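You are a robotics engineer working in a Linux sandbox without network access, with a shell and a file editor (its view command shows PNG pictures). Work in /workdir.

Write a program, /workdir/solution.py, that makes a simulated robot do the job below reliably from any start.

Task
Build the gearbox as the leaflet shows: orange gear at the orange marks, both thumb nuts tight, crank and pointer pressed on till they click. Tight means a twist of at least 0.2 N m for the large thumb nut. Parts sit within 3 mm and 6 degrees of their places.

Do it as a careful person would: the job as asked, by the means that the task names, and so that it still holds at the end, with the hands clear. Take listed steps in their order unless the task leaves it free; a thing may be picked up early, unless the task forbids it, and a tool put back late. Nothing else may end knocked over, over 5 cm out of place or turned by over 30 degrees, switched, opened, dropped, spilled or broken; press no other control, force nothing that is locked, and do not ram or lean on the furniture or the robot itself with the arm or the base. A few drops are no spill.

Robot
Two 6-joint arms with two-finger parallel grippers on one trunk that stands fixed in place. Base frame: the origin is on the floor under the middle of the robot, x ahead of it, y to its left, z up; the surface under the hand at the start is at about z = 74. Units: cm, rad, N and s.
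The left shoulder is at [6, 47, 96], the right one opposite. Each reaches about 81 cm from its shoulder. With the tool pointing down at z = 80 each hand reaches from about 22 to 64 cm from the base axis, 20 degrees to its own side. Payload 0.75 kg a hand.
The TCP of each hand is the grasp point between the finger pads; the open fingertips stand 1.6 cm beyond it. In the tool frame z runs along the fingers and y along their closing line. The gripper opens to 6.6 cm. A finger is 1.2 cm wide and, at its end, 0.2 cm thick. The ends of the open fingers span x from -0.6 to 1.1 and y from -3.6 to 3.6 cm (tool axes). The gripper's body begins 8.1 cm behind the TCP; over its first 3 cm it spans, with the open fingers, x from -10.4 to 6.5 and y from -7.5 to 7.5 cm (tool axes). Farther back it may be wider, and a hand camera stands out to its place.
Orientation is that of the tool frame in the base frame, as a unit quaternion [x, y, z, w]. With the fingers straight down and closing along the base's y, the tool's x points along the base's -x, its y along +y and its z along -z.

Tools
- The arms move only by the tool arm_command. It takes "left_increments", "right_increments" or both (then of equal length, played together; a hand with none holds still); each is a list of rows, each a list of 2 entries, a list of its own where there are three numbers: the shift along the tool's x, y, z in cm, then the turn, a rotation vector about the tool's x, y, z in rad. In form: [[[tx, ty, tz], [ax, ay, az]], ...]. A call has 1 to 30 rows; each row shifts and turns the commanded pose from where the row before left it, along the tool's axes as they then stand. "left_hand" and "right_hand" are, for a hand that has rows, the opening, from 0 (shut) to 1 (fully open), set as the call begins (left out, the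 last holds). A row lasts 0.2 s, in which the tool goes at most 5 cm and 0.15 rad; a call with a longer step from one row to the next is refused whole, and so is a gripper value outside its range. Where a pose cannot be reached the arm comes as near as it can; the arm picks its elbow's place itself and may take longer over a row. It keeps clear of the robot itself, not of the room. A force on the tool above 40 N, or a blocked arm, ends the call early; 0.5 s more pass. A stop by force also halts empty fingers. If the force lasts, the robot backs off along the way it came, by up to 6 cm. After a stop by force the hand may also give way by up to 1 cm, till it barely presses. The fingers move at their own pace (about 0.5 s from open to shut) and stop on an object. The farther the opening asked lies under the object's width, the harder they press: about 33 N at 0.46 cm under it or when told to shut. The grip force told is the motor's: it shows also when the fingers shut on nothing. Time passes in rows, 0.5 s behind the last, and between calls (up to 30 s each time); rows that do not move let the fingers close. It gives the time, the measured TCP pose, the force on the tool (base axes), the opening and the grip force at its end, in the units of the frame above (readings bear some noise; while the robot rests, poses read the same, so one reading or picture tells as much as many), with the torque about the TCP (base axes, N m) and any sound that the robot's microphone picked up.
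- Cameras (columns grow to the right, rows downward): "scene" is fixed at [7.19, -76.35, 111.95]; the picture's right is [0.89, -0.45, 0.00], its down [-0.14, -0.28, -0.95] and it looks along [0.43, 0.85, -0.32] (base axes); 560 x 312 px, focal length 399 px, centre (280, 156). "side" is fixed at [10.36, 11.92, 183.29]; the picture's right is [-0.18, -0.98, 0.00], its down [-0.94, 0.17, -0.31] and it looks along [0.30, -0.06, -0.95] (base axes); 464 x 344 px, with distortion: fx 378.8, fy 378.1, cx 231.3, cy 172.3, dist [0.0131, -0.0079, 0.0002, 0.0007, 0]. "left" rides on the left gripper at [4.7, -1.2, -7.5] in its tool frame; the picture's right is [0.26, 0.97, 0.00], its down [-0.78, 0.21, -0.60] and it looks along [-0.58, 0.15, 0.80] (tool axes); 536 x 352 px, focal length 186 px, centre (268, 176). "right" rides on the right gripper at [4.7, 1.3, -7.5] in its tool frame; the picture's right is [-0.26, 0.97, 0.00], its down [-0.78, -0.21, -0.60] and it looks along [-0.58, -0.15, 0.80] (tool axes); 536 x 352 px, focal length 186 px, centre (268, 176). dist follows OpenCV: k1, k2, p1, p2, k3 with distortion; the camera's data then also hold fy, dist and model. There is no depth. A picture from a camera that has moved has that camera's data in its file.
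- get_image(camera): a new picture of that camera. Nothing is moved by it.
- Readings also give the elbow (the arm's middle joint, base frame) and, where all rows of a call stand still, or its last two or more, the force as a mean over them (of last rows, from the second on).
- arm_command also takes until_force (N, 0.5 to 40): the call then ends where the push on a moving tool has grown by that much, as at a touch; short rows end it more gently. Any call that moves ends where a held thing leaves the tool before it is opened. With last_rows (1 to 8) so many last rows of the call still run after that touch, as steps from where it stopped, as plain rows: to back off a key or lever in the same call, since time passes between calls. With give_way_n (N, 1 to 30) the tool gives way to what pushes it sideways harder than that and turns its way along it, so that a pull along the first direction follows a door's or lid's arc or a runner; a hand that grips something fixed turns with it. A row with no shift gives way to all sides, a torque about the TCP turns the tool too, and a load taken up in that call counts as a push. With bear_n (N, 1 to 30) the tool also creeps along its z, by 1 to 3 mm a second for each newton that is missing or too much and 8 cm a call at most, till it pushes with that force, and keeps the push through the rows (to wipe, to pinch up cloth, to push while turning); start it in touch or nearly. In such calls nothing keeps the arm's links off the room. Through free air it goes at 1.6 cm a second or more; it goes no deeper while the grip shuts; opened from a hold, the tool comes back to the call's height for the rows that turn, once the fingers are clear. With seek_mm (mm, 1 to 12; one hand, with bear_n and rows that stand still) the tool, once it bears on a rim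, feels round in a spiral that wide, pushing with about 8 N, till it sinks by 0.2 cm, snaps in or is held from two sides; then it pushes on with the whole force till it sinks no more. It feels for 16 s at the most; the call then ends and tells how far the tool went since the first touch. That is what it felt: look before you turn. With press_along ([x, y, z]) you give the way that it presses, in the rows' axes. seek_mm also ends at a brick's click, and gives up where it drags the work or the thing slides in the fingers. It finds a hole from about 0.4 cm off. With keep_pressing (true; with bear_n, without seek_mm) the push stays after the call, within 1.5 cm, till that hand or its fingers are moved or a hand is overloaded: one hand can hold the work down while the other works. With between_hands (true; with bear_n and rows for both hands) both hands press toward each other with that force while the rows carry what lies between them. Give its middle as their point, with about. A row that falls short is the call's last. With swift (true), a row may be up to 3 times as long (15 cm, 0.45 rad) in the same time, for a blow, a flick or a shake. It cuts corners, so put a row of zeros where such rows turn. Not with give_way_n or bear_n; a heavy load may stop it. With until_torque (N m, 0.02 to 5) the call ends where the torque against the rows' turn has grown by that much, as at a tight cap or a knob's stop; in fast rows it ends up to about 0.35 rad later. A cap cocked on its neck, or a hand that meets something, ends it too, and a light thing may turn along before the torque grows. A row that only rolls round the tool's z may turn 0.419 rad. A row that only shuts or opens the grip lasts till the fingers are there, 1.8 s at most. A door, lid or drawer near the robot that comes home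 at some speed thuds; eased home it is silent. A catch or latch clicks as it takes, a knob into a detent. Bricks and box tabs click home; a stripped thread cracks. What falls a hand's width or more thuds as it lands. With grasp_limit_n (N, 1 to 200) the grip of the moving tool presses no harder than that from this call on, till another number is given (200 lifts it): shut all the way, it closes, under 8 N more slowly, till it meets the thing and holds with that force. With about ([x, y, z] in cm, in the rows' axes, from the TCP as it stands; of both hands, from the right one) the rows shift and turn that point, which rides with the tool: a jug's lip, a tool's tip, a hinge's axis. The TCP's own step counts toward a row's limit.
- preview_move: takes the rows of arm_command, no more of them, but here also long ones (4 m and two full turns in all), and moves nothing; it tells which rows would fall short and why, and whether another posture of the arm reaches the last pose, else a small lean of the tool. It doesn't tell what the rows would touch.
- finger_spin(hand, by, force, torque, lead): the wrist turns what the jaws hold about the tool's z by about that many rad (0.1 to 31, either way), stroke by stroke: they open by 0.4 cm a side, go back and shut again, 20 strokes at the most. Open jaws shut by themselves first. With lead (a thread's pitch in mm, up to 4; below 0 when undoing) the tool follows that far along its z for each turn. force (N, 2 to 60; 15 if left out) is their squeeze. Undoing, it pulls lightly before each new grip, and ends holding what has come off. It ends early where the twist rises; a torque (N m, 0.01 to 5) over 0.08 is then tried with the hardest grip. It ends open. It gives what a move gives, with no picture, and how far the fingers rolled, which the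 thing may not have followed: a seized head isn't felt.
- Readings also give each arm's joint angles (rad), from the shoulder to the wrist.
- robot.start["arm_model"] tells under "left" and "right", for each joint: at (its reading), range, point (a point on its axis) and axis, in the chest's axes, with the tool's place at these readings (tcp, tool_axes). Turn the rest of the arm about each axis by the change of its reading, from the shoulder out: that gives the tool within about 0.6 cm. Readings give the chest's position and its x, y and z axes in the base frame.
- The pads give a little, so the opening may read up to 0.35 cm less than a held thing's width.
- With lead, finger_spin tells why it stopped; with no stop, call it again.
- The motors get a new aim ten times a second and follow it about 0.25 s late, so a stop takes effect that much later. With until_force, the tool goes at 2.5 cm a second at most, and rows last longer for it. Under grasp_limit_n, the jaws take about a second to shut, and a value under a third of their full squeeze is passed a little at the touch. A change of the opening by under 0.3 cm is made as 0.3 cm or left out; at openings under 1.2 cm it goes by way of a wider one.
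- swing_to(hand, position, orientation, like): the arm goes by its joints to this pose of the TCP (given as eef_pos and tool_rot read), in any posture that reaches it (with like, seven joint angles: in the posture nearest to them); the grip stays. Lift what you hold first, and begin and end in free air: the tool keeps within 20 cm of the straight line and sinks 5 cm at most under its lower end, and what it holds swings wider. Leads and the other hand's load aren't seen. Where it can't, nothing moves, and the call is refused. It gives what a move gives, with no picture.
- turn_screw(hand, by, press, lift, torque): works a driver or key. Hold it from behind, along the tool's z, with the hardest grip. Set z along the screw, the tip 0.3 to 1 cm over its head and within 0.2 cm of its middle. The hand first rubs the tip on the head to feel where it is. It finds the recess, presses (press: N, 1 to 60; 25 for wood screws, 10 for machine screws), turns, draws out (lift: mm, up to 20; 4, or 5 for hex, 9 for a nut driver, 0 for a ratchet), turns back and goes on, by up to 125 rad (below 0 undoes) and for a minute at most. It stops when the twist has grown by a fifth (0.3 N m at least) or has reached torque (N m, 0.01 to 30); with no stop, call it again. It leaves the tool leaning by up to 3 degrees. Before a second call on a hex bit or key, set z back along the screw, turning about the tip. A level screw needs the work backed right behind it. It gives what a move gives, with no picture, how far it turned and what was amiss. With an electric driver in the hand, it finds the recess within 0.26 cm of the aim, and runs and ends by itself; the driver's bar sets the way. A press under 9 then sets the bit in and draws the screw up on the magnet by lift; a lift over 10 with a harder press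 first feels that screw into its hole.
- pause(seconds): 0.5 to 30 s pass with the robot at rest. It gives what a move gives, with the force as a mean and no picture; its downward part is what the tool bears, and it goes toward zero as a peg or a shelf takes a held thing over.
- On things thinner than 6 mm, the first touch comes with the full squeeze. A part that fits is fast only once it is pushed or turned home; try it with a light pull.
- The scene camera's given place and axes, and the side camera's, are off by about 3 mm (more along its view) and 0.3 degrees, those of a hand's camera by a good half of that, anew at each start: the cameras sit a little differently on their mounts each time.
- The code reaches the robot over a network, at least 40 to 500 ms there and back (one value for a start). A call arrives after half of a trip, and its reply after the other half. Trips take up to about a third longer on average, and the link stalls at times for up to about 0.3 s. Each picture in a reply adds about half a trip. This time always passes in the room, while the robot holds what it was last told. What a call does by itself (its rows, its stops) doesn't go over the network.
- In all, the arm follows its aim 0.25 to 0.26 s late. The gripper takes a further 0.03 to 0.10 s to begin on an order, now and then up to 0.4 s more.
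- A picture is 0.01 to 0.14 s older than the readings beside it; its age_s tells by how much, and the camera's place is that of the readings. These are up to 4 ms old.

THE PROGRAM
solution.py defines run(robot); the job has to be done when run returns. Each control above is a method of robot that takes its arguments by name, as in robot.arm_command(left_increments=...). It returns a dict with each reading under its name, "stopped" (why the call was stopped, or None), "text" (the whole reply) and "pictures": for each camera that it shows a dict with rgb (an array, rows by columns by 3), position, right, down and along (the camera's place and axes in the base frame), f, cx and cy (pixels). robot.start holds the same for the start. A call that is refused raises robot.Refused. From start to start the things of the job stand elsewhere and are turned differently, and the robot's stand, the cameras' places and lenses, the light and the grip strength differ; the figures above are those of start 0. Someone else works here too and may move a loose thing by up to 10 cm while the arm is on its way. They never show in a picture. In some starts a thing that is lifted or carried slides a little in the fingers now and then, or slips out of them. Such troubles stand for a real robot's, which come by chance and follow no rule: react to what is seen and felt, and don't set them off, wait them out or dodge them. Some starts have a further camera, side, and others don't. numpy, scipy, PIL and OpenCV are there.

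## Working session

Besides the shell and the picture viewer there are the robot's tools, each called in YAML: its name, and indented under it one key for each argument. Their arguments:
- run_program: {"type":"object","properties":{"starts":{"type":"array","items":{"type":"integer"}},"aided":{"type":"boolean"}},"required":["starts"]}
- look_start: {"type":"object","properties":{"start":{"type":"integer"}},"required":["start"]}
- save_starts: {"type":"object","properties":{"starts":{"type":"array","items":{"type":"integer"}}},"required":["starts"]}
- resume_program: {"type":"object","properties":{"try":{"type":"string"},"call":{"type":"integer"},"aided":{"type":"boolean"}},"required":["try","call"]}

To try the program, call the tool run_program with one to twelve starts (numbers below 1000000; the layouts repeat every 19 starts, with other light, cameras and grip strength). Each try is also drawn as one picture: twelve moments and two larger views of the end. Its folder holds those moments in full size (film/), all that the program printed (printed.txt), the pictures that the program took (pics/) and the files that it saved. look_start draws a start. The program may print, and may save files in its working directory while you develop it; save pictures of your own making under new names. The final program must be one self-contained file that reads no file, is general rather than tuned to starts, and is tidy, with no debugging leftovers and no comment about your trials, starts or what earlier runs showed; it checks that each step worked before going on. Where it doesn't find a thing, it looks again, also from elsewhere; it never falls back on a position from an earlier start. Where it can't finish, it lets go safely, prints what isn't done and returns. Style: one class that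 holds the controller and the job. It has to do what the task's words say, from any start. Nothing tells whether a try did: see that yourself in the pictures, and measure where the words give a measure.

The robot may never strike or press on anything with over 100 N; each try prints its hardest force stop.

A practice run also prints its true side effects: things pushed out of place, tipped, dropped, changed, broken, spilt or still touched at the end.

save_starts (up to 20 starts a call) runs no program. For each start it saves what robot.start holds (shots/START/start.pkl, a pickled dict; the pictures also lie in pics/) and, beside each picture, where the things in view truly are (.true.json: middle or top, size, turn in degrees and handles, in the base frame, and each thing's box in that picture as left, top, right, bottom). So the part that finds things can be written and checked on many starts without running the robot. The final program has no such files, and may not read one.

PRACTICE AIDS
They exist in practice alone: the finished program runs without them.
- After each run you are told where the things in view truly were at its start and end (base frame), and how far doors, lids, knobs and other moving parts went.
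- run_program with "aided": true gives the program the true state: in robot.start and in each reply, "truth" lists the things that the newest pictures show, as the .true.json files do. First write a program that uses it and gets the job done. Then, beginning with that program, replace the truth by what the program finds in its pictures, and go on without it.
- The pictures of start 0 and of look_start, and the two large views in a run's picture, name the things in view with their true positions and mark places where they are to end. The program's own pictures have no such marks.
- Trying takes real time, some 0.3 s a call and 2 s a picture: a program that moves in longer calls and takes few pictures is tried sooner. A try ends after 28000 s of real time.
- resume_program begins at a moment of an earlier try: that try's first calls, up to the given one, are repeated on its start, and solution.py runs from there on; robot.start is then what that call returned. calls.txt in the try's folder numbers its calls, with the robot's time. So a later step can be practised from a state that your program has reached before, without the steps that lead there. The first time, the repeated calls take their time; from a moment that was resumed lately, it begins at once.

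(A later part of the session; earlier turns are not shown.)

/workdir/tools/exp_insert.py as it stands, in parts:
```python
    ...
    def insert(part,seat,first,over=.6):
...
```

```bash
cd /workdir && cat src/c_core.py
```

```text
# ---------------------------------------------------------------- the controller

JOINT_OFFSET = np.array([.015, .012, .014, .04, .022, .05])
JOINT_WANDER = np.array([.002, .002, .003, .006, .005, .006])
NO_PUSH = np.zeros(3)


def tool_for(target, held, like=None):
    """The tool pose that brings a part held so to the target; with like, the part may spin to keep the tool so."""
    if like is None:
        return target @ inverse(held)
    rot = aligning(like @ held[:3, 2], target[:3, 2]) @ like
    return frame(target[:3, 3] - rot @ held[:3, 3], rot)


def cheapest_way(cost, regrip):
    """The cost and the (grip, place) pairs of the cheapest way from place 0 to place 1, in up to four grips."""
    reached, steps, best = np.r_[0, np.full(cost.shape[1] - 1, np.inf)], [], (np.inf, [])
    for count in range(4):
        taken = reached + cost
        put = taken.min(1)[:, None] + cost + regrip * (count > 0)
        steps.append((taken.argmin(1), put.argmin(0)))
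        reached = put.min(0)
        if reached[1] < best[0]:
            way, place = [], 1
            for source, by in reversed(steps):
                way = [(by[place], source[by[place]]), (by[place], place)] + way
                place = source[by[place]]
            best = reached[1], way
        reached[:2] = np.inf
    return best


class Unfinished(Exception):
    """A step that could not be done."""


class GearboxBuilder:
    """Builds the gearbox with two soft arms.

    One Kalman filter holds the poses of all parts, the errors of the joints and the mounts of the hand cameras.
    Every picture corrects it by the parts' outlines, and every move is aimed with it.
    """

    def __init__(self, robot):
        self.robot = robot
        self.cov = np.zeros((0, 0))
        self.things = []
        self.hands = [self.new_hand(name) for name in ('left', 'right')]
        self.base = self.new_part('base', base_shape())
        bearing, sleeve, nut = bearing_shape(), sleeve_shape(), nut_shape()
        self.bearings = [self.new_part('bearing', bearing) for _ in range(8)]
        self.gears = [self.new_part(f'{colour} gear', gear_shape(colour, *more)) for colour, *more in (
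            ('orange', 10, 1.68, 9.3, False), ('blue', 22, 1.74, 7.7, True),
            ('yellow', 22, 2.74, 7.7, True), ('green', 22, 3.74, 9.3, False))]
        self.sleeves = [self.new_part('sleeve', sleeve) for _ in STUDS]
        self.bridge = self.new_part('bridge', bridge_shape())
        self.nuts = [self.new_part('thumb nut', nut) for _ in STUDS]
        self.pointer = self.new_part('pointer', pointer_shape())
        self.crank = self.new_part('crank', crank_shape())
        self.parts = [thing for thing in self.things if thing.shape]
        self.leaflet = None
        self.spots = []
        self.reply = robot.start

    # ------------------------------------------------------------ what is known

    def new_thing(self, name, sigmas, **more):
        at = slice(len(self.cov), len(self.cov) + len(sigmas))
        self.cov = block_diag(self.cov, np.diag(np.square(sigmas)))
        self.things.append(Record(**{'name': name, 'at': at, 'parent': None, 'pose': None, 'shape': None, **more}))
        return self.things[-1]

    def new_part(self, name, kind):
        return self.new_thing(name, np.zeros(6), shape=kind, fitted=False, support=None)

    def new_hand(self, name):
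        start = self.robot.start
        shoulder = np.add(start['arm_model'][name]['point'][1], np.round(start['chest position'], 1))
        hand = self.new_thing(name, np.r_[JOINT_OFFSET, JOINT_WANDER], shoulder=shoulder, error=np.zeros(12), held=None,
                              joints=None, gain=np.ones(3), bias=np.zeros(6), synced=False, parked=False)
        self.read(hand, start)
        hand.command = links(shoulder, hand.joints)[0]
        picture = start['pictures'][name]
        axes = Rotation.from_matrix(np.array([picture[key] for key in ('right', 'down', 'along')]).T).as_matrix()
        hand.camera = self.new_thing('camera', [.15, .15, .2, .004, .004, .004], parent=hand,
                                     pose=inverse(hand.command) @ frame(picture['position'], axes))
        return hand

    def read(self, hand, reply):
        """Takes over a hand's readings; the joints' passing errors fade as the arm moves on."""
        pose = frame(reply[f'{hand.name}_eef_pos'], Rotation.from_quat(reply[f'{hand.name}_tool_rot']).as_matrix())
        joints = joints_for(hand.shoulder, pose)[0]
        if hand.joints is not None:
            kept = math.exp(-np.linalg.norm(joints - hand.joints))
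            at = slice(hand.at.start + 6, hand.at.stop)
            hand.error[6:] *= kept
            self.cov[at] *= kept
            self.cov[:, at] *= kept
            self.cov[at, at] += np.diag(JOINT_WANDER ** 2 * (1 - kept ** 2))
        hand.joints, hand.opening = joints, reply[f'{hand.name}_opening']
        hand.force = np.array(reply.get(f'{hand.name}_mean force', reply[f'{hand.name}_wrist_force']))

    def pose_of(self, thing):
        if hasattr(thing, 'joints'):
            return links(thing.shoulder, thing.joints + thing.error[:6] + thing.error[6:])[0]
        return thing.pose if thing.parent is None else self.pose_of(thing.parent) @ thing.pose

    def jacobian(self, thing):
        """The twist of a thing about the origin for a change of each number in the filter."""
        if thing is None:
            return np.zeros((6, len(self.cov)))
        out = self.jacobian(thing.parent)
        if hasattr(thing, 'joints'):
            _, points, axes = links(thing.shoulder, thing.joints + thing.error[:6] + thing.error[6:])
            out[:, thing.at] = np.tile(np.c_[np.cross(points, axes), axes].T, 2)
        elif thing.at is not None:
            axes = np.eye(3) if thing.parent is None else self.pose_of(thing.parent)[:3, :3]
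            out[:, thing.at] = lever(self.pose_of(thing)[:3, 3], axes)
        return out

    def change(self, step):
        for thing in self.things:
            part = step[thing.at]
            if hasattr(thing, 'joints'):
                thing.error += part
            elif thing.pose is not None and part.any():
                thing.pose = frame(thing.pose[:3, 3] + part[:3], turn(part[3:]) @ thing.pose[:3, :3])

    def loosen(self, thing, sigmas, about=None):
        """Allows for a thing having shifted, and turned about a point, by about so much, in its parent's frame."""
        spread = lever(np.zeros(3) if about is None else about - thing.pose[:3, 3], np.eye(3)) * sigmas
        self.cov[thing.at, thing.at] += spread @ spread.T

    def assume(self, thing, pose, sigmas, parent=None):
        """Forgets what was known of a thing and takes it to be at a pose in its parent's frame."""
        thing.pose, thing.parent = pose, parent
        self.cov[thing.at] = self.cov[:, thing.at] = 0
        self.loosen(thing, sigmas)

    def attach(self, thing, parent, sigmas):
        """From now on the thing rides with this parent."""
        pose = self.pose_of(thing)
        carrier = np.eye(4) if parent is None else self.pose_of(parent)
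        rows = np.linalg.solve(lever(pose[:3, 3], carrier[:3, :3]), self.jacobian(thing) - self.jacobian(parent))
        self.cov[thing.at] = rows @ self.cov
        self.cov[:, thing.at] = self.cov @ rows.T
        thing.pose, thing.parent = inverse(carrier) @ pose, parent
        self.loosen(thing, sigmas)

    # ------------------------------------------------------------ seeing

    def photograph(self, hand):
        picture = self.robot.get_image(camera=hand.name)['pictures'][hand.name]
        rgb = picture['rgb'][:int(picture['cy'] + .4 * picture['f'])]
        gain = wood_gain(rgb)
        if gain is not None:
            hand.gain = gain
        view = Record(hand=hand, f=picture['f'], centre=np.array([picture['cx'], picture['cy']]) - .5,
                      rgb=(rgb * hand.gain).astype(np.float32))
        view.maps = colour_maps(view.rgb)
        covered = np.zeros(rgb.shape[:2], np.uint8)
        for part in finger(-1, hand.opening) + finger(1, hand.opening):
            fill(covered, hull(view, apply(inverse(hand.camera.pose), part.points))[1])
        view.free = 255 - cv2.dilate(covered, np.ones((7, 7), np.uint8))
        return view

    def in_view(self, view, farthest=45.):
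        to_camera = inverse(self.pose_of(view.hand.camera))
        found = []
        for part in self.parts:
            if part.pose is not None:
                centre = apply(to_camera @ self.pose_of(part), part.shape.centre)
                if -part.shape.radius < centre[2] and np.linalg.norm(centre) < farthest + part.shape.radius:
                    pixels = project(view, apply(to_camera @ self.pose_of(part), part.shape.points))
                    if (pixels.max(0) > 0).all() and (pixels.min(0) < view.free.shape[::-1]).all():
                        found.append(part)
        return found

    def visible_outline(self, view, thing, others):
        camera, pose = self.pose_of(view.hand.camera), self.pose_of(thing)
        samples = outline(view, thing.shape.edges, inverse(camera) @ pose)
        points, eye = apply(pose, samples.points), camera[:3, 3]
        rays = (points - eye) / np.linalg.norm(points - eye, axis=1)[:, None]
        keep = np.ones(len(points), bool)
        for other in others:
            to_other = inverse(self.pose_of(other))
            toward = apply(inverse(to_other), other.shape.centre) - eye
            near = toward @ toward - (rays @ toward) ** 2 < (other.shape.radius + .3) ** 2
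            solids = [part for part in other.shape.bulk if other is not thing or part.colour is None]
            if near.any() and (other is not thing or thing is self.base):
                keep[near] &= ~hidden(solids, apply(to_other, eye), apply(to_other, points[near]), .12)
        return select(samples, keep)

    def match_teeth(self, view, gear):
        """Spins a gear's model so that its teeth lie where the picture has them."""
        teeth = gear.shape.teeth
        angles = np.arange(8 * teeth.count) * np.pi / (4 * teeth.count)
        points = np.c_[ring(teeth.radius, count=len(angles)), np.full(len(angles), teeth.level)]
        pixels = project(view, apply(inverse(self.pose_of(view.hand.camera)) @ self.pose_of(gear), points))[None]
        free = (pick(view.free, pixels)[0] > 200) & (pixels[0] > 0).all(1)
        level = pick(view.maps[gear.shape.colour], pixels)[0]
        level = (level - sum(np.roll(level, k) for k in range(-4, 4)) / 8) * free
        wave = level @ np.exp(1j * teeth.count * angles)
        if abs(wave) > 2:
            gear.pose = spun(gear.pose, np.angle(wave) / teeth.count)
            axis = gear.pose[:3, 2]
            self.cov[gear.at, gear.at][3:, 3:] += np.outer(axis, axis) * (.5 / teeth.count) ** 2

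    def edge_rows(self, view, thing, samples, share):
        """How far the picture's edges lie from a thing's outline, and how a twist of the thing moves that."""
        camera = self.pose_of(view.hand.camera)
        points = apply(self.pose_of(thing), samples.points)
        seen = apply(inverse(camera), points)
        slope = np.c_[samples.normals, -(samples.normals * seen[:, :2]).sum(1) / seen[:, 2]]
        slope = view.f / seen[:, 2:] * slope @ camera[:3, :3].T
        rows = np.c_[slope, np.cross(points, slope)]
        relative = self.jacobian(thing) - self.jacobian(view.hand.camera)
        spread = np.sqrt(np.maximum(((rows @ (relative @ self.cov @ relative.T)) * rows).sum(1), 0))
        reach = int(np.clip(2.5 * share * np.percentile(spread, 80), 3, 24))
        found, clear = find_edges(view, project(view, seen), samples.normals, samples.colours, reach)
        return Record(rows=rows, relative=relative, found=found, clear=clear > .14, sigmas=samples.sigmas, reach=reach)

    def correct(self, view, things):
        """Fits the things' outlines to the picture; each thing's support tells how much of its outline was found."""
        others, total, samples, gain = self.in_view(view), np.zeros(len(self.cov)), {}, None
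        for thing in things:
            thing.support = None
        for stage, share in enumerate((1, .5, .25, .1, 0)):
            fits = []
            for thing in things:
                if stage in (0, 2):
                    if thing.shape.teeth:
                        self.match_teeth(view, thing)
                    samples[id(thing)] = self.visible_outline(view, thing, others)
                if len(samples[id(thing)].points) >= 14:
                    fit = self.edge_rows(view, thing, samples[id(thing)], share)
                    if stage >= 3:
                        thing.support = np.mean(fit.clear & (np.abs(fit.found) < 1.2 + .3 * fit.sigmas))
                    if stage < 3 or thing.support > .4:
                        fits.append(fit)
            step, gain = self.solve(fits, total)
            self.change(step)
            total += step
        if gain is not None:
            self.cov -= gain @ self.cov
            self.cov = (self.cov + self.cov.T) / 2

    def solve(self, fits, total):
        """One robust step of the filter, given how far it has gone from its prior, and the filter's gain."""
        if not fits:
            return -total, None
        relative = np.vstack([fit.relative for fit in fits])
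        spread = self.cov @ relative.T
        step = np.zeros(len(total))
        for _ in range(3):
            weights, pulls = [], []
            for fit in fits:
                scale = fit.sigmas * max(.6, fit.reach / 4)
                miss = (fit.found - fit.rows @ (fit.relative @ step)) / scale
                weight = fit.clear / scale ** 2 / (1 + miss ** 2) / max(1, len(scale) / 30)
                swell = fit.rows.T @ weight / (weight.sum() + 1 / .25 ** 2)
                weights.append(fit.rows.T @ (fit.rows * weight[:, None]) - np.outer(swell, fit.rows.T @ weight))
                pulls.append(fit.rows.T @ (weight * fit.found) - swell * (weight @ fit.found))
            weight = block_diag(*weights)
            blend = spread @ np.linalg.inv(np.eye(len(weight)) + weight @ relative @ spread)
            step = blend @ (np.concatenate(pulls) + weight @ relative @ total) - total
        return step, blend @ weight @ relative

    def fit_mount(self, view):
        """Finds from the fingertips in the picture how the camera sits on the hand."""
        hand = view.hand
        tips = Record(parent=hand, pose=np.eye(4), at=None)
        total, free = np.zeros(len(self.cov)), view.free
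        view.free = np.full_like(free, 255)
        for share in (1.3, .7, .4, .2, 0):
            samples = outline(view, [finger(side, hand.opening)[0] for side in (-1, 1)], inverse(hand.camera.pose))
            step, gain = self.solve([self.edge_rows(view, tips, select(samples, samples.points[:, 2] > -.8), share)], total)
            self.change(step)
            total += step
        self.cov -= gain @ self.cov
        view.free = free

    def look(self, hand):
        view = self.photograph(hand)
        self.cov[hand.at, hand.at][6:, 6:] += np.diag(np.square(.25 * JOINT_WANDER))
        self.correct(view, self.in_view(view, 32.))
        return view
```

```bash
cd /workdir && cat src/d_motion.py src/f_plan.py
```

```text
    # ------------------------------------------------------------ moving

    def call(self, tool, **arguments):
        self.reply = getattr(self.robot, tool)(**arguments)
        for hand in self.hands:
            self.read(hand, self.reply)
        return self.reply

    def sync(self, hand):
        """Sets the commanded pose outright, in free air, so that it is known again."""
        try:
            reply = self.call('swing_to', hand=hand.name, position=hand.command[:3, 3].tolist(),
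                              orientation=Rotation.from_matrix(hand.command[:3, :3]).as_quat().tolist(),
                              like=list(self.reply[f'{hand.name}_joint angles']))
            hand.synced = not reply['stopped']
        except self.robot.Refused:
            hand.synced = False

    def send(self, hand, poses, opening=None, **options):
        """Plays the poses as the hand's commands, one row each. True if the call ran to its end."""
        rows = []
        for pose in poses:
            step = inverse(hand.command) @ pose
            vector = turn_vector(step[:3, :3])
            count = int(max(np.linalg.norm(step[:3, 3]) / 4.8, np.linalg.norm(vector) / .145)) + 1
            rows += [[(turn(-vector * k / count) @ step[:3, 3] / count).tolist(), (vector / count).tolist()]
                     for k in range(count)]
            hand.command = pose
        if opening is not None:
            options[f'{hand.name}_hand'] = min(1., opening / WIDEST)
        hand.parked = False
        for first in range(0, len(rows), 30):
            reply = self.call('arm_command', **{f'{hand.name}_increments': rows[first:first + 30]}, **options)
            if reply['stopped'] or 'out of reach' in reply['text']:
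                hand.command, hand.synced = links(hand.shoulder, hand.joints)[0], False
                return False
        return True

    def follow(self, hand, path, opening=None, push=NO_PUSH, free=False, **options):
        """Leads the joints along true joint angles, each command ahead by its joint's sag and friction.

        A push (N) builds up along the path. From moves through free air, what the model of the joints misses is learnt.
        """
        path = np.array(path) - hand.error[:6] - hand.error[6:]
        mark, way, poses = hand.joints.copy(), np.zeros(6), []
        for row, q in enumerate(path):
            moved = np.abs(q - mark) > 7e-4
            way[moved], mark[moved] = np.sign(q - mark)[moved], q[moved]
            bend = sag(hand.shoulder, q, push * (row + 1) / len(path))
            poses.append(links(hand.shoulder, q - bend - hand.bias + way * (FRICTION + LOAD_FRICTION * np.abs(bend)))[0])
        done = self.send(hand, poses, opening, **options)
        if done and free and hand.synced:
            hand.bias += .06 * np.clip(hand.joints - path[-1], -.005, .005) * np.abs(way)
        return done

    def line(self, hand, start, goal, speed, about=np.zeros(3)):
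        """Joint angles, one set a row, that take a point on the tool straight from one pose to another."""
        vector = turn_vector(goal[:3, :3] @ start[:3, :3].T)
        first, last = apply(start, about), apply(goal, about)
        count = int(max(np.linalg.norm(last - first), 18 * np.linalg.norm(vector)) / (.2 * speed) * 1.3) + 2
        poses = []
        for share in np.sin(np.arange(1, count + 1) / count * np.pi / 2):
            rot = turn(vector * share) @ start[:3, :3]
            poses.append(frame(first + share * (last - first) - rot @ about, rot))
        return list(joints_for(hand.shoulder, np.array(poses), STRETCH + .6)[0])

    def move(self, hand, goal, speed=5., **options):
        return self.follow(hand, self.line(hand, self.pose_of(hand), goal, speed), **options)

    def rise(self, hand, height, speed=4.):
        return self.move(hand, shifted(self.pose_of(hand), height * UP), speed)

    def set_jaws(self, hand, opening, **options):
        self.send(hand, [hand.command], opening, **options)

    def clear_pose(self, hand, pose):
        """The pose, raised over all that stands on the table and drawn back from the leaflet."""
        points = np.vstack([FINGERTIP] + [part.points for part in HAND_BODY[:3]])
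        if hand.held:
            points = np.vstack([points, apply(hand.held.pose, hand.held.shape.points)])
        floor = TABLE + (15. if self.crank.fitted else 12.8)
        pose = shifted(pose, UP * max(0, floor - apply(pose, points)[:, 2].min()))
        if self.leaflet is not None:
            along, up, out = apply(inverse(self.leaflet) @ pose, points).T
            beside = np.maximum(np.abs(along) - LEAFLET[0] / 2 - 2, 0) + np.maximum(up - LEAFLET[1] - 2, 0)
            pose = shifted(pose, self.leaflet[:3, 2] * max(0, (3 - 2 * beside - out).max()))
        return pose

    def travel(self, hand, goal, opening=None):
        """Goes up, across and down to the goal, with the other arm out of the way."""
        for other in self.hands:
            if other is not hand and not other.parked and abs(goal[1, 3]) < 40:
                self.park(other)
        start = self.pose_of(hand)
        top, end = self.clear_pose(hand, start), self.clear_pose(hand, goal)
        path = self.line(hand, start, shifted(start, UP * (top[2, 3] - start[2, 3])), 12.) if top[2, 3] > start[2, 3] + .1 else []
        if not hand.synced:
            if path and not self.follow(hand, path):
                return False
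            path = []
            self.sync(hand)
        first, last = (joints_for(hand.shoulder, pose, STRETCH)[0] for pose in (top, end))
        count = int(np.max(np.abs(last - first) / [.06, .07, .09, .11, .11, .13]) * 1.2) + 2
        for share in np.arange(1, count + 1) / count:
            pose = links(hand.shoulder, first + (last - first) * (share - .4 * np.sin(2 * np.pi * share) / np.pi))[0]
            path.append(joints_for(hand.shoulder, self.clear_pose(hand, pose), STRETCH)[0])
        return self.follow(hand, path + self.line(hand, end, goal, 10.), opening, free=True)

    def park(self, hand):
        side = np.sign(hand.shoulder[1])
        hand.parked = self.travel(hand, frame([hand.shoulder[0] + 24, side * 44, TABLE + 24], leaning(-.15 * side, 0)))

    def viewing(self, hand, target, distance, heading=0., tilt=0.):
        """A tool pose that has the target in the clear part of the picture, from a heading beside the arm's own."""
        x, y = (target - hand.shoulder)[:2]
        for lean in np.arange(tilt, 1., .05):
            rot = leaning(math.atan2(y, x) + heading, lean)
            sight = rot @ hand.camera.pose[:3, :3] @ [0, -.4, .92]
            pose = frame(target - distance * sight - rot @ hand.camera.pose[:3, 3], rot)
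            if joints_for(hand.shoulder, pose)[1] < STRETCH - 1:
                break
        return pose

    # ------------------------------------------------------------ planning

    def obstacles(self, without=None):
        found = [apply(self.pose_of(part), part.shape.cloud) for part in self.parts
                 if part.pose is not None and part is not without and not any(part is hand.held for hand in self.hands)]
        if self.leaflet is not None:
            sheet = np.mgrid[-LEAFLET[0] / 2 - 1:LEAFLET[0] / 2 + 1.1:2, 0:LEAFLET[1] + 1.5:2, 1:2].reshape(3, -1).T
            found.append(apply(self.leaflet, sheet))
        return np.vstack(found)

    def posture_cost(self, hand, poses):
        """How awkward tool poses, and those just above them, are for an arm; infinite out of reach."""
        cost = 3 * np.arccos(np.clip(-poses[..., 2, 2], -1, 1)) ** 2
        for lift in (0, 2.5):
            q, distance = joints_for(hand.shoulder - lift * UP, poses)
            _, lean, _, roll, pitch, twist = np.moveaxis(q, -1, 0)
            fine = (24 < distance) & (distance < STRETCH) & (.32 < pitch) & (pitch < 2.05) & (np.abs(roll) < 2.5)
            fine &= (np.abs(twist) < 2.85) & (lean < 1.15)
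            cost = cost + np.where(fine, .06 * np.maximum(distance - 56, 0) ** 2 + .06 * twist ** 2 + .15 * roll ** 2
                                   + 3 * np.maximum(.65 - pitch, 0) ** 2, np.inf)
        corners = np.vstack([part.points for part in HAND_BODY[:3]])
        lowest = (poses[..., 2, :3] @ corners.T).min(-1) + poses[..., 2, 3]
        return np.where(lowest > TABLE + .5, cost, np.inf)

    def contact_cost(self, pose, opening, points):
        """How near the hand comes to the table and to the points; infinite if it touches."""
        points = apply(inverse(pose), points[np.linalg.norm(points - pose[:3, 3], axis=1) < 24])
        fingers = finger(-1, opening) + finger(1, opening)
        cost = 0.
        for part in fingers + HAND_BODY:
            fine = part is fingers[0] or part is fingers[3]
            gap = apply(pose, part.points)[:, 2].min() - TABLE + .3 * fine
            if len(points):
                gap = min(gap, depth_in(part, points).min())
            gap = gap * 4 + .3 if fine else gap
            if gap < .5:
                return np.inf
            cost += max(0, 2 - gap) ** 2
        return cost

    def best_pose(self, costs, poses, opening, points):
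        """The whole cost and the number of the best of the tool poses, whose postures cost so much."""
        best = np.inf, None
        for number in np.argsort(costs):
            if costs[number] >= best[0]:
                break
            cost = costs[number] + self.contact_cost(poses[number], opening, points)
            if cost < best[0]:
                best = cost, number
        return best

    def alike(self, part, pose):
        """The poses in which a part lies just as in this one."""
        count = part.shape.symmetry or 24
        return np.array([spun(pose, 2 * np.pi * k / count) for k in range(count)])

    def resting(self, part, rot, spot, level=TABLE):
        return frame(np.r_[spot[:2] - (rot @ part.shape.centre)[:2], level - (part.shape.points @ rot[2]).min()], rot)

    def stopovers(self, part):
        """Poses in which the part could be set down on the bare table to be gripped anew."""
        others = self.obstacles(part)[:, :2]
        found = []
        for spot in self.spots:
            for rest in part.shape.stable:
                headings = 1 if rest[2, 2] > .99 and not part.shape.symmetry else 12
                for heading in 2 * np.pi * np.arange(headings) / headings:
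                    pose = self.resting(part, about_z(heading) @ rest, spot)
                    own = apply(pose, part.shape.cloud[::5])[:, :2]
                    near = others[np.linalg.norm(others - spot, axis=1) < part.shape.radius + 3]
                    if self.on_bare_table(own) and (not len(near) or np.linalg.norm(own[:, None] - near, axis=2).min() > 2.5):
                        found.append(self.alike(part, pose))
        return found

    def plan(self, part, targets, hands=None):
        """The first grip on the cheapest way to one of the targets, straight or by way of the table."""
        options = [(hand, grip) for hand in hands or self.hands for grip in part.shape.grips]
        places = [self.alike(part, self.pose_of(part)), np.array(targets)]
        points = self.obstacles(part)
        postures, exact, cost = {}, {}, np.zeros((len(options), 0))
        for more in (False, True):
            places += self.stopovers(part) if more else []
            for place in range(cost.shape[1], len(places)):
                for hand in hands or self.hands:
                    mine = [k for k, option in enumerate(options) if option[0] is hand]
                    tools = places[place][None] @ np.array([options[k][1].frame for k in mine])[:, None]
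                    postures.update({(k, place): row for k, row in zip(mine, self.posture_cost(hand, tools))})
                cost = np.c_[cost, [postures[k, place].min() + options[k][1].cost / 2 for k in range(len(options))]]
            while True:
                total, way = cheapest_way(cost, part.shape.regrip)
                unsure = [edge for edge in way if edge not in exact]
                if not unsure:
                    break
                for k, place in unsure:
                    grip = options[k][1]
                    value, exact[k, place] = self.best_pose(postures[k, place], places[place] @ grip.frame, grip.width + .9, points)
                    cost[k, place] = value + grip.cost / 2
            if total < part.shape.regrip + .5:
                break
        if not way:
            return None
        (k, _), (_, place) = way[:2]
        hand, grip = options[k]
        return Record(cost=total, hand=hand, grip=grip, take=places[0][exact[k, 0]] @ grip.frame, final=place == 1,
                      target=places[place][exact[k, place]], put=places[place][exact[k, place]] @ grip.frame)
```

```bash
cd /workdir && cat src/g_hand.py; cat tools/hooks.py tools/build.py tools/off.py tools/dev.py; cat runs/010_start14/log.txt | head -80
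```

```text
    # ------------------------------------------------------------ handling

    def may_slide(self, hand, amount=1.):
        """Allows for the held part having slid and swivelled between the fingertips."""
        self.loosen(hand.held, amount * np.array([.06, .02, .06, .008, .035, .015]), FINGERTIP - .5 * UP)

    def steer(self, hand, goal, point, tolerance, tries=4, looks=True):
        """Moves until a point that rides on the tool is within a tolerance (x, y, z) of where goal() has it."""
        for _ in range(tries):
            self.move(hand, goal(), 4., free=True)
            if looks:
                self.look(hand)
            if np.linalg.norm((apply(goal(), point) - apply(self.pose_of(hand), point)) / tolerance) < 1:
                return True
        return False

    def grasp_pose(self, part, plan):
        like = plan.take[:3, :3] if part.shape.symmetry == 0 else None
        poses = [tool_for(pose, inverse(plan.grip.frame), like) for pose in self.alike(part, self.pose_of(part))[:2]]
        return max(poses[:max(1, part.shape.symmetry)], key=lambda pose: np.trace(pose[:3, :3].T @ plan.take[:3, :3]))

    def take(self, part, plan):
        hand = plan.hand
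        above = lambda height: lambda: shifted(self.grasp_pose(part, plan), height * UP)
        self.travel(hand, above(4)(), plan.grip.width + 1.1)
        self.look(hand)
        self.steer(hand, above(1.3), FINGERTIP, [.25, .25, .5])
        self.steer(hand, above(0), FINGERTIP, [.13, .13, .09], looks=False)
        self.look(hand)
        if np.linalg.norm((above(0)() - self.pose_of(hand))[:3, 3] / [.17, .17, .12]) > 1:
            self.steer(hand, above(0), FINGERTIP, [.13, .13, .09], looks=False)
        self.set_jaws(hand, 0)
        hand.held = part
        self.attach(part, hand, [.04, .12, .04, .015, .02, .02])
        self.rise(hand, 2.5, 3.)
        self.may_slide(hand)
        self.look(hand)

    def carrying_pose(self, hand, target, like):
        return tool_for(target, hand.held.pose, like if hand.held.shape.symmetry == 0 else None)

    def height_over(self, part, target):
        return (self.pose_of(part) - target)[2, 3]

    def hover(self, plan, target, height, tolerance=.08, tries=4):
        hand = plan.hand
        goal = lambda: self.carrying_pose(hand, shifted(target(), height * UP), plan.put[:3, :3])
        return self.steer(hand, goal, hand.held.pose[:3, 3], [tolerance, tolerance, .2], tries)

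    def lower(self, plan, target, height, stride=.45, pushes=(0, 1.5, 3), twist=0.):
        """Lowers the held part to a height over the target, pushing a little where it sticks. False if it stays stuck."""
        hand, stalls = plan.hand, 0
        for _ in range(16):
            gap = self.height_over(hand.held, target())
            if gap < height + .06 or stalls == len(pushes):
                break
            step = min(gap - height + .06, stride)
            like = about_z(twist * (stalls > 0) * (-1) ** stalls) @ plan.put[:3, :3]
            self.move(hand, self.carrying_pose(hand, shifted(target(), (gap - step) * UP), like), max(1.5, 2 * stride),
                      push=-pushes[stalls] * UP)
            stalls = stalls + 1 if gap - self.height_over(hand.held, target()) < .45 * step else 0
        return self.height_over(hand.held, target()) < height + .06

    def let_go(self, hand, parent, sigmas, about=None):
        part = hand.held
        self.set_jaws(hand, hand.opening + .9)
        hand.held = None
        self.attach(part, parent, np.zeros(6))
        self.loosen(part, sigmas, about)

    def press(self, hand, like, point, spread, force):
        """Presses straight down on a point with both fingertips, one on each side of it."""
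        corner = FINGERTIP + [.49 * np.clip(-8 * like[2, 0], -1, 1), 0, 0]
        above = lambda height: lambda: frame(point() + height * UP - like @ corner, like)
        self.move(hand, above(.6)(), 4., opening=spread, free=True)
        self.steer(hand, above(.25), corner, [.12, .12, .2], looks=False)
        self.move(hand, above(-.1)(), 1.5)
        self.follow(hand, self.line(hand, self.pose_of(hand), above(-.15)(), 1.)[-1:] * 4, push=-force * UP)
        level = apply(self.pose_of(hand), corner)[2]
        self.follow(hand, [joints_for(hand.shoulder, self.pose_of(hand))[0]] * 2, push=-force / 4 * UP)
        self.rise(hand, 2.)
        return level
from off import *
import os
KEYS=('time','stopped')
class Dev(GearboxBuilder):
    def __init__(s,robot):
        super().__init__(robot); s.ncall=0; s.npic=0; s.truth={}; s.moves=[]; s.t0=time.time(); s.open_log(); s.keep(robot.start)
    def open_log(s): s.f=open('log.txt','a'); os.makedirs('ov',exist_ok=True)
    def log(s,*a): print(f'[{s.ncall} {s.reply["time"]:.0f}s]',*a,file=s.f,flush=True)
    def keep(s,r):
        if r.get('truth'): s.truth=r['truth']
    def call(s,tool,**k):
        r=super().call(tool,**k); s.ncall+=1; s.keep(r)
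        extra={a:b for a,b in r.items() if not any(a.startswith(p) for p in('left_','right_','chest','left joints','right joints')) and a not in('time','text','pictures','truth','stopped','stops so far') and len(a)<36}
        if r['stopped'] or extra or 'out of reach' in r['text'] or tool not in('arm_command','swing_to'): s.log('  !!',tool,r['stopped'],extra,'OUT OF REACH'*('out of reach' in r['text']))
        return r
    def follow(s,hand,path,opening=None,**o):
        e=hand.error[:6]+hand.error[6:]; r=super().follow(hand,path,opening,**o)
        goal=links(hand.shoulder,np.array(path[-1])-e)[0]; at=links(hand.shoulder,hand.joints)[0]
        extra=''
        if hand.held and s.base.pose is not None:
            B=inverse(s.pose_of(s.base))@s.pose_of(hand.held); extra=f'part {B[:3,3].round(2)} {B[:2,2].round(2)}'
        s.log(f'  move {hand.name[0]} n={len(path)} err',((at-goal)[:3,3]*10).round(1),'F',hand.force.round(0),'push',np.linalg.norm(o.get('push',0)),extra)
        return r
    def photograph(s,hand):
        real=s.robot.get_image
        def spy(**k): r=real(**k); s.keep(r); s.raw=r['pictures'][hand.name]; return r
        class P: get_image=staticmethod(spy)
        rb=s.robot; s.robot=P
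        try: v=super().photograph(hand)
        finally: s.robot=rb
        s.ncall+=1; s.npic+=1; return v
    def look(s,hand):
        v=super().look(hand); cv2.imwrite(f'ov/{s.ncall:04d}.jpg',overlay(s,v),[1,88])
        s.log(f'  look {hand.name[0]}',' '.join(f'{t.name[:4]}:{t.support:.1f}' for t in s.in_view(v,32) if t.support is not None and (t.support<.75 or t is hand.held)))
        return v
    def other(s,cam,tag=''):
        r=s.robot.get_image(camera=cam); s.ncall+=1; s.keep(r); P=r['pictures'][cam]; cv2.imwrite(f'ov/{s.ncall:04d}_{cam}.jpg',P['rgb'][...,::-1],[1,92]); return P
    def true_of(s,part):
        name=[n for n,L in groups(s).items() if any(p is part for p in L)]
        T=[t for t in s.truth if name and t['name']==name[0]]
        if not T: return None
        c=apply(s.pose_of(part),part.shape.centre); t=min(T,key=lambda t:np.linalg.norm(c-t['centre']))
        return t
    def tell(s,part,tag=''):
        t=s.true_of(part); P=s.pose_of(part); B=inverse(s.pose_of(s.base))@P
        s.log(tag,part.name,'in base',B[:3,3].round(2),'axis',B[:2,2].round(3),'| est',apply(P,part.shape.centre).round(2),'| true',t and (t['centre'],t['tilt'],t['foot_top_z']))
    def save(s,name):
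        d={k:v for k,v in s.__dict__.items() if k not in('robot','f')}; pickle.dump(d,open(f'{name}.pkl','wb')); s.log('SAVED',name)
    @classmethod
    def load(c,robot,path):
        s=c.__new__(c); s.__dict__.update(pickle.load(open(path,'rb'))); s.robot=robot; s.open_log(); return s
import glob,sys
def source(): return ''.join(open(f).read() for f in sorted(glob.glob('/workdir/src/[a-z]_*.py')))
def module():
    import types
    m=types.ModuleType('gb'); sys.modules['gb']=m; s=source(); open('/tmp/gb.py','w').write(s); exec(compile(s,'/tmp/gb.py','exec'),m.__dict__); return m
import sys,time,pickle,glob; sys.path.insert(0,'/workdir/tools')
import build; gb=build.module(); from gb import *
from sheet import sheet
import dev
np.set_printoptions(precision=3,suppress=True,linewidth=200)
def tpose(t,shape):
    z=t['foot_top_z'][0]; return frame([*t['centre'][:2],z],about_z(np.radians(t['yaw'])))
def groups(b): return {'gearbox base':[b.base],'red-sealed bearing':b.bearings,'pillar sleeve':b.sleeves,'bearing bridge':[b.bridge],**{g.name+' shaft':[g] for g in b.gears}}
def from_truth(b,T,sig=(.3,.3,.05,.005,.005,.03)):
    for name,L in groups(b).items():
        for th,t in zip(L,[t for t in T if t['name']==name]):
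            if t['tilt']<5: b.assume(th,tpose(t,th.shape),sig if th is not b.base else (.05,.05,.01,.001,.001,.006))
def overlay(b,view,things=None,scale=2,crop=None):
    im=cv2.resize((255*np.clip(view.rgb[...,::-1]/255,0,1)**.8).astype(np.uint8),None,fx=scale,fy=scale,interpolation=cv2.INTER_CUBIC)
    seen=b.in_view(view); tc=inverse(b.pose_of(view.hand.camera))
    for t in things or seen:
        s=b.visible_outline(view,t,seen)
        if not len(s.points): continue
        px=project(view,apply(tc@b.pose_of(t),s.points)); col=(255,255,0) if t.support is None else (0,255,0) if t.support>.6 else (0,0,255)
        if 'green' in t.name and col[0]==col[2]==0: col=(255,0,255)
        for p in px: cv2.circle(im,tuple(np.round((p+.5)*scale*8-4).astype(int)),5,col,-1,cv2.LINE_AA,3)
    return im if crop is None else im[crop[1]*scale:crop[3]*scale,crop[0]*scale:crop[2]*scale]
class Fake:
    def __init__(s,start): s.start=start
    def get_image(s,camera): return {'pictures':{camera:s.pic}}
import numpy as np, time, os, pickle, cv2
from scipy.spatial.transform import Rotation as Rot
np.set_printoptions(precision=3,suppress=True,linewidth=200)
DOWN=np.array([[-1.,0,0],[0,1,0],[0,0,-1]])
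def rv(v): return Rot.from_rotvec(v).as_matrix()
def lg(R): return Rot.from_matrix(R).as_rotvec()
def tool(yaw,tilt=0,roll=0):
    "yaw: heading in which the fingers lean; tilt: lean from straight down"
    return rv([0,0,np.radians(yaw)])@rv([0,-np.radians(tilt),0])@DOWN@rv([np.radians(roll),0,0])
SH={'left':np.array([6,47.]),'right':np.array([6,-47.])}
def radial(h,p):
    d=np.asarray(p)[:2]-SH[h]; return np.degrees(np.arctan2(d[1],d[0]))
class Dev:
    def __init__(s,robot):
        s.r=robot; s.last=robot.start; s.n=0; s.log=[]
        s.cmd={h:s.pose(h) for h in('left','right')}
    def pose(s,h): return np.array(s.last[h+'_eef_pos']),Rot.from_quat(s.last[h+'_tool_rot']).as_matrix()
    def rows(s,h,p,R,v=4.,w=.13,n=None):
        p0,R0=s.cmd[h]; p=np.asarray(p,float); d=lg(R0.T@R)
        n=n or max(1,int(np.ceil(max(np.linalg.norm(p-p0)/v,np.linalg.norm(d)/w))))
        out=[]
        for k in range(n):
            Rk=R0@rv(d*k/n); out.append([(Rk.T@(p-p0)/n).tolist(),(d/n).tolist()])
        s.cmd[h]=(p,R); return out
    def send(s,h,rows,**kw):
        for i in range(0,len(rows),30):
            s.last=s.r.arm_command(**{h+'_increments':rows[i:i+30]},**kw)
            if s.last['stopped']: print('STOP',s.last['stopped']); break
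        return s.last
    def go(s,h,p,R=None,v=4.,w=.13,hold=1,grip=None,**kw):
        R=s.cmd[h][1] if R is None else R
        if grip is not None: kw[h+'_hand']=grip
        return s.send(h,s.rows(h,p,R,v,w)+[[[0,0,0],[0,0,0]]]*hold,**kw)
    def err(s,h):
        p,R=s.pose(h); return p-s.cmd[h][0],np.degrees(lg(R@s.cmd[h][1].T))
    def show(s,h,tag=''):
        e=s.err(h); print(tag,'t',s.last['time'],'p',s.pose(h)[0],'err',e[0],e[1],'F',s.last[h+'_wrist_force'],'open',s.last[h+'_opening'])
    def pic(s,c,tag=''):
        r=s.r.get_image(camera=c); P=r['pictures'][c]; s.n+=1
        rec=dict(P,cam=c,tag=tag,read={k:v for k,v in s.last.items() if k not in('pictures','text','truth','arm_model')},truth=r.get('truth'),cmd=dict(s.cmd))
        pickle.dump(rec,open(f'p{s.n:03d}_{c}_{tag}.pkl','wb')); return rec

L1=np.hypot(30,6); A1=np.arctan2(6,30); L2=30.; L3=20.
def Rz(a): return rv([0,0,a])
def Ry(a): return rv([0,a,0])
S3={'left':np.array([6,47.,96]),'right':np.array([6,-47.,96])}
def fk(h,q):
    R=Rz(q[0])@Ry(q[1]); p=S3[h]+R@[6,0,30]
    R=R@Ry(q[2]); p=p+R@[0,0,L2]
    R=R@Rz(q[3])@Ry(q[4])@Rz(q[5])
    return p+R@[0,0,L3],R
def ik(h,p,R,near=None):
    w=np.asarray(p)-R[:,2]*L3-S3[h]; r=np.hypot(w[0],w[1]); D=np.hypot(r,w[2])
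    c=(D*D-L1*L1-L2*L2)/(2*L1*L2)
    if abs(c)>1: return None
    e=np.arccos(c); a=np.arctan2(r,w[2])-np.arctan2(L2*np.sin(e),L1+L2*c)
    q0=np.arctan2(w[1],w[0]); q1=a-A1; q2=e+A1
    M=(Rz(q0)@Ry(q1+q2)).T@R
    q4=np.arccos(np.clip(M[2,2],-1,1)); q3=np.arctan2(M[1,2],M[0,2]); q5=np.arctan2(M[2,1],-M[2,0])
    return np.array([q0,q1,q2,q3,q4,q5])
def qread(h,r):
    q=np.array(r[h+'_joint angles'])[[0,1,3,4,5,6]]
    return q*([-1,1,1,-1,1,-1] if h=='left' else 1)
def qlike(h,q):
    q=np.array(q)*([-1,1,1,-1,1,-1] if h=='left' else 1); return np.insert(q,2,0).tolist()
def rpose(h,r): return np.array(r[h+'_eef_pos']),Rot.from_quat(r[h+'_tool_rot']).as_matrix()
def _swing(s,h,p,R):
    q=ik(h,p,R)
    s.last=s.r.swing_to(hand=h,position=list(map(float,p)),orientation=Rot.from_matrix(R).as_quat().tolist(),like=qlike(h,q))
    s.cmd[h]=(np.array(p,float),R); return s.last
Dev.swing=_swing
import glob
def load(run,n):
    return pickle.load(open(glob.glob(f'/workdir/runs/{run:03d}_*/p{n:03d}_*.pkl')[0],'rb'))
def bgr(r): return cv2.cvtColor(r['rgb'] if isinstance(r,dict) else r,cv2.COLOR_RGB2BGR)
def gam(im,g): return (255*(im/255.)**g).astype(np.uint8)
import json
def truth(s):
    T={}
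    for f in glob.glob(f'shots/{s}/pics/*.true.json'):
        j=json.load(open(f)); j=j if isinstance(j,list) else [v for v in j.values() if isinstance(v,list)][0]
        for t in j: T[t['name'],tuple(t['centre'])]=t
    return list(T.values())
[2 5s]   move l n=19 err [ 1.2 -2.5  0. ] F [ 3. -1.  1.] push 0.0 
[5 10s]   move r n=15 err [-0.5 -1.3  0.9] F [2. 1. 1.] push 0.0 
[7 16s]   move l n=25 err [-0.3 -0.7 -0.3] F [ 1. -0.  2.] push 0.0 
[8 16s]   look l 
[9 20s]   move l n=14 err [ 0.3 -0.9 -0.3] F [ 0. -0.  2.] push 0.0 
[10 20s]   look l oran:0.5 blue:0.7
[11 26s]   move l n=28 err [ 0.4 -0.7  0. ] F [ 2. -1.  1.] push 0.0 
[12 32s]   move r n=25 err [0.8 0.1 0.5] F [0. 1. 1.] push 0.0 
[13 32s]   look r 
[14 36s]   move r n=16 err [-0.1 -0.4 -0.7] F [ 0. -0.  1.] push 0.0 
[15 36s]   look r 
[15 36s] PLAN bearing right cost 4.02 tilt 36.0
[16 41s]   move r n=22 err [0.4 1.1 0.6] F [-0.  1.  1.] push 0.0 
[17 41s]   look r bear:0.5
[18 43s]   move r n=5 err [-0.  -0.3  0.2] F [-2. -3.  1.] push 0.0 
[19 43s]   look r bear:0.7 bear:0.4
[20 44s]   move r n=3 err [0.6 0.5 0.5] F [-1. -3.  1.] push 0.0 
[21 44s]   look r bear:0.7 bear:0.5
[22 45s]   move r n=3 err [-0.2  0.4 -0.3] F [-0. -2.  1.] push 0.0 
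[23 45s]   look r base:0.7 bear:0.7 bear:0.7 bear:0.1
[25 47s]   look r 
[26 49s]   move r n=7 err [0.3 0.2 0.7] F [ 1.  3. -3.] push 0.0 part [17.54 -6.33  3.46] [-0.   -0.01]
[27 49s]   look r base:0.6 bear:0.7
[27 49s] in hand [ 0.466 -0.192 -0.168] [0.    0.011] 0.0
[29 59s]   move r n=40 err [-2.2 -2.6 -5.2] F [-4. -4.  1.] push 0.0 part [-5.84 -0.28  3.19] [-0.02 -0.  ]
[30 59s]   look r 
[31 61s]   move r n=3 err [-0.7 -0.1 -0.1] F [-2. -3.  2.] push 0.0 part [-5.99 -0.08  2.49] [ 0. -0.]
[32 61s]   look r 
[32 61s] ABOVE bearing in base [-6.05 -0.01  2.45] axis [ 0.004 -0.001] | est [44.32  9.66 76.85] | true ([45.8, -14.6, 75.3], 0, [74.9, 75.7])
[33 62s]   move r n=3 err [ 1.1 -0.1 -0.3] F [-2. -3.  1.] push 0.0 part [-5.98  0.1   1.96] [-0.  0.]
[34 63s]   move r n=2 err [1.3 0.9 2.7] F [ 3.  3. -2.] push 0.0 part [-6.08  0.13  2.09] [-0. -0.]
[35 64s]   move r n=3 err [ 0.2 -1.  -1.1] F [ 4.  5. -1.] push 1.5 part [-5.89  0.02  1.7 ] [-0.01 -0.01]
[35 64s] LOWER True
[36 64s]   look r 
[36 64s] DOWN bearing in base [-5.9   0.04  1.71] axis [-0.005 -0.005] | est [44.37  9.52 76.11] | true ([45.8, -14.6, 75.3], 0, [74.9, 75.7])
```

```bash
cd /workdir && rm src/g_job.py && cat tools/sheet.py && ls runs/010_start14/ov | head -30 && python -c "
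import sys; sys.path.insert(0,'tools')
import cv2,numpy as np
ims=[cv2.imread(f'runs/010_start14/ov/{n:04d}.jpg') for n in (17,19,21,23,25,27)]
ims=[i[100:500,236:836] for i in ims]
cv2.imwrite('view/a.png',np.vstack([np.hstack(ims[:2]),np.hstack(ims[2:4]),np.hstack(ims[4:])]))"
```

```text
import cv2,numpy as np,sys
def sheet(files,cols,scale=1,labels=None):
    ims=[cv2.imread(f) if isinstance(f,str) else f for f in files]
    ims=[cv2.resize(i,None,fx=scale,fy=scale,interpolation=cv2.INTER_CUBIC) for i in ims]
    h=max(i.shape[0] for i in ims); w=max(i.shape[1] for i in ims)
    rows=(len(ims)+cols-1)//cols
    out=np.zeros((rows*h,cols*w,3),np.uint8)
    for k,i in enumerate(ims):
        r,c=divmod(k,cols); out[r*h:r*h+i.shape[0],c*w:c*w+i.shape[1]]=i
        if labels: cv2.putText(out,str(labels[k]),(c*w+5,r*h+20),0,0.6,(0,255,255),2)
    return out
0008.jpg
0010.jpg
0013.jpg
0015.jpg
0017.jpg
0019.jpg
0021.jpg
0023.jpg
0025.jpg
0027.jpg
0030.jpg
0032.jpg
0036.jpg
```

View /workdir/view/a.png

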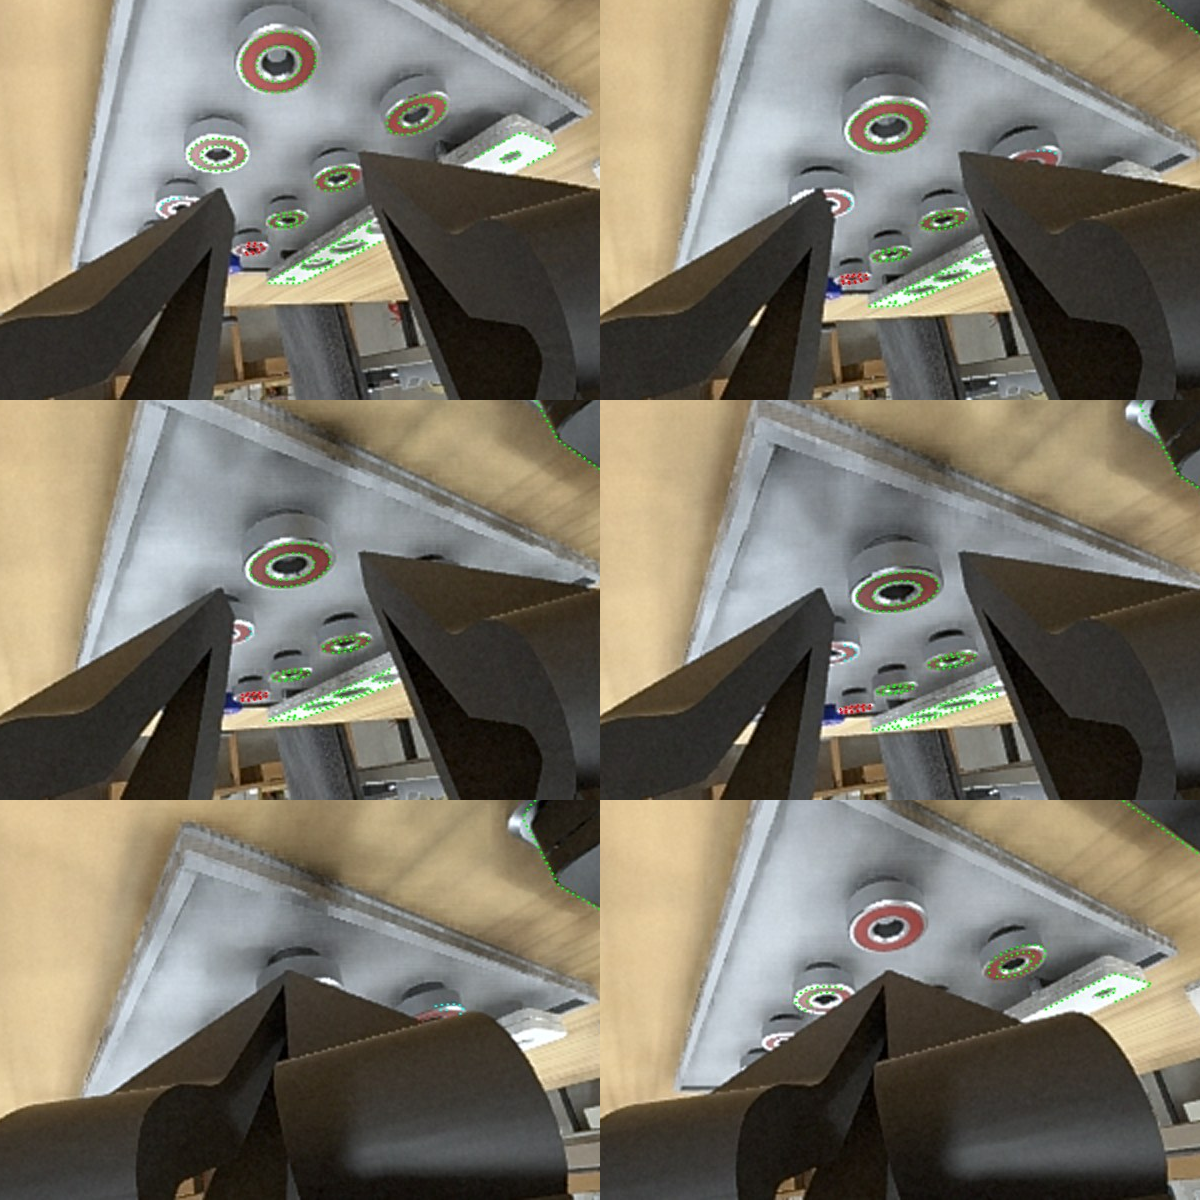

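run_program:
  starts: [5,14]
  aided: true

```text
start 5: the program ran to its end; ended at 696 s after 521 calls; force stops 0; side effects: none; picture: runs/011_start5/film.png
truly, at the start (base frame, cm): gearbox base middle [46.2, 1.4, 79.0], turned -91.0 degrees; orange gear shaft middle [56.0, 33.6, 79.0], turned 0.0 degrees; blue gear shaft middle [35.6, 18.0, 77.8], turned 173.0 degrees; yellow gear shaft middle [36.1, 9.5, 77.8], turned 166.0 degrees; green gear shaft middle [36.1, 37.8, 78.6], turned -24.0 degrees; red-sealed bearing middle [50.6, -18.6, 75.3], turned -93.0 degrees; red-sealed bearing middle [50.3, -23.5, 75.3], turned -93.0 degrees; red-sealed bearing middle [50.0, -28.5, 75.3], turned -93.0 degrees; red-sealed bearing middle [49.7, -33.5, 75.3], turned -93.0 degrees; red-sealed bearing middle [44.4, -18.2, 75.3], turned -93.0 degrees; red-sealed bearing middle [44.1, -23.2, 75.3], turned -93.0 degrees; red-sealed bearing middle [43.8, -28.2, 75.3], turned -93.0 degrees; red-sealed bearing middle [43.5, -33.2, 75.3], turned -93.0 degrees; bearing bridge middle [56.3, -28.9, 75.8], turned -93.0 degrees; pillar sleeve middle [64.0, 31.5, 76.5], turned -28.0 degrees; pillar sleeve middle [34.8, -6.4, 76.5], turned 58.0 degrees
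truly, at the end (base frame, cm): 
real 839.8632872104645

start 14: the program ran to its end; ended at 442 s after 323 calls; force stops 0; side effects: none; picture: runs/011_start14/film.png
truly, at the start (base frame, cm): gearbox base middle [44.6, 3.6, 79.0], turned -87.0 degrees; orange gear shaft middle [41.7, 23.2, 79.0], turned 36.0 degrees; blue gear shaft middle [52.5, 32.5, 78.2], turned 34.0 degrees; yellow gear shaft middle [28.6, 35.2, 77.8], turned -146.0 degrees; green gear shaft middle [44.9, 51.3, 78.6], turned -15.0 degrees; red-sealed bearing middle [45.4, -14.2, 75.3], turned -90.0 degrees; red-sealed bearing middle [45.4, -19.2, 75.3], turned -90.0 degrees; red-sealed bearing middle [45.4, -24.2, 75.3], turned -90.0 degrees; red-sealed bearing middle [45.4, -29.2, 75.3], turned -90.0 degrees; red-sealed bearing middle [39.2, -14.2, 75.3], turned -90.0 degrees; red-sealed bearing middle [39.2, -19.2, 75.3], turned -90.0 degrees; red-sealed bearing middle [39.2, -24.2, 75.3], turned -90.0 degrees; red-sealed bearing middle [39.2, -29.2, 75.3], turned -90.0 degrees; bearing bridge middle [51.7, -24.2, 75.8], turned -90.0 degrees; pillar sleeve middle [28.9, 2.5, 76.5], turned -16.0 degrees; pillar sleeve middle [57.0, 39.6, 76.5], turned 91.0 degrees
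truly, at the end (base frame, cm): gearbox base middle [44.6, 3.6, 79.0], turned -87.0 degrees; orange gear shaft middle [44.1, 9.5, 79.4], turned 17.0 degrees; blue gear shaft middle [44.5, 5.6, 79.2], turned 17.0 degrees; yellow gear shaft middle [28.2, 35.2, 77.8], turned -141.0 degrees; green gear shaft middle [44.9, -2.5, 80.0], turned -82.0 degrees; red-sealed bearing middle [44.4, 5.5, 76.3], turned -87.0 degrees; red-sealed bearing middle [44.8, -2.4, 76.3], turned -87.0 degrees; red-sealed bearing middle [45.7, -24.6, 75.3], turned -90.0 degrees; red-sealed bearing middle [45.7, -29.6, 75.3], turned -90.0 degrees; red-sealed bearing middle [39.6, -14.7, 75.3], turned -104.0 degrees; red-sealed bearing middle [44.6, 1.5, 76.1], turned -73.0 degrees; red-sealed bearing middle [39.5, -24.6, 75.3], turned -90.0 degrees; red-sealed bearing middle [39.5, -29.5, 75.3], turned -90.0 degrees; bearing bridge middle [51.9, -24.4, 75.8], turned -90.0 degrees; pillar sleeve middle [44.1, 13.7, 78.6], turned 3.0 degrees; pillar sleeve middle [45.0, -6.6, 78.6], turned -178.0 degrees
real 453.2035093307495
```

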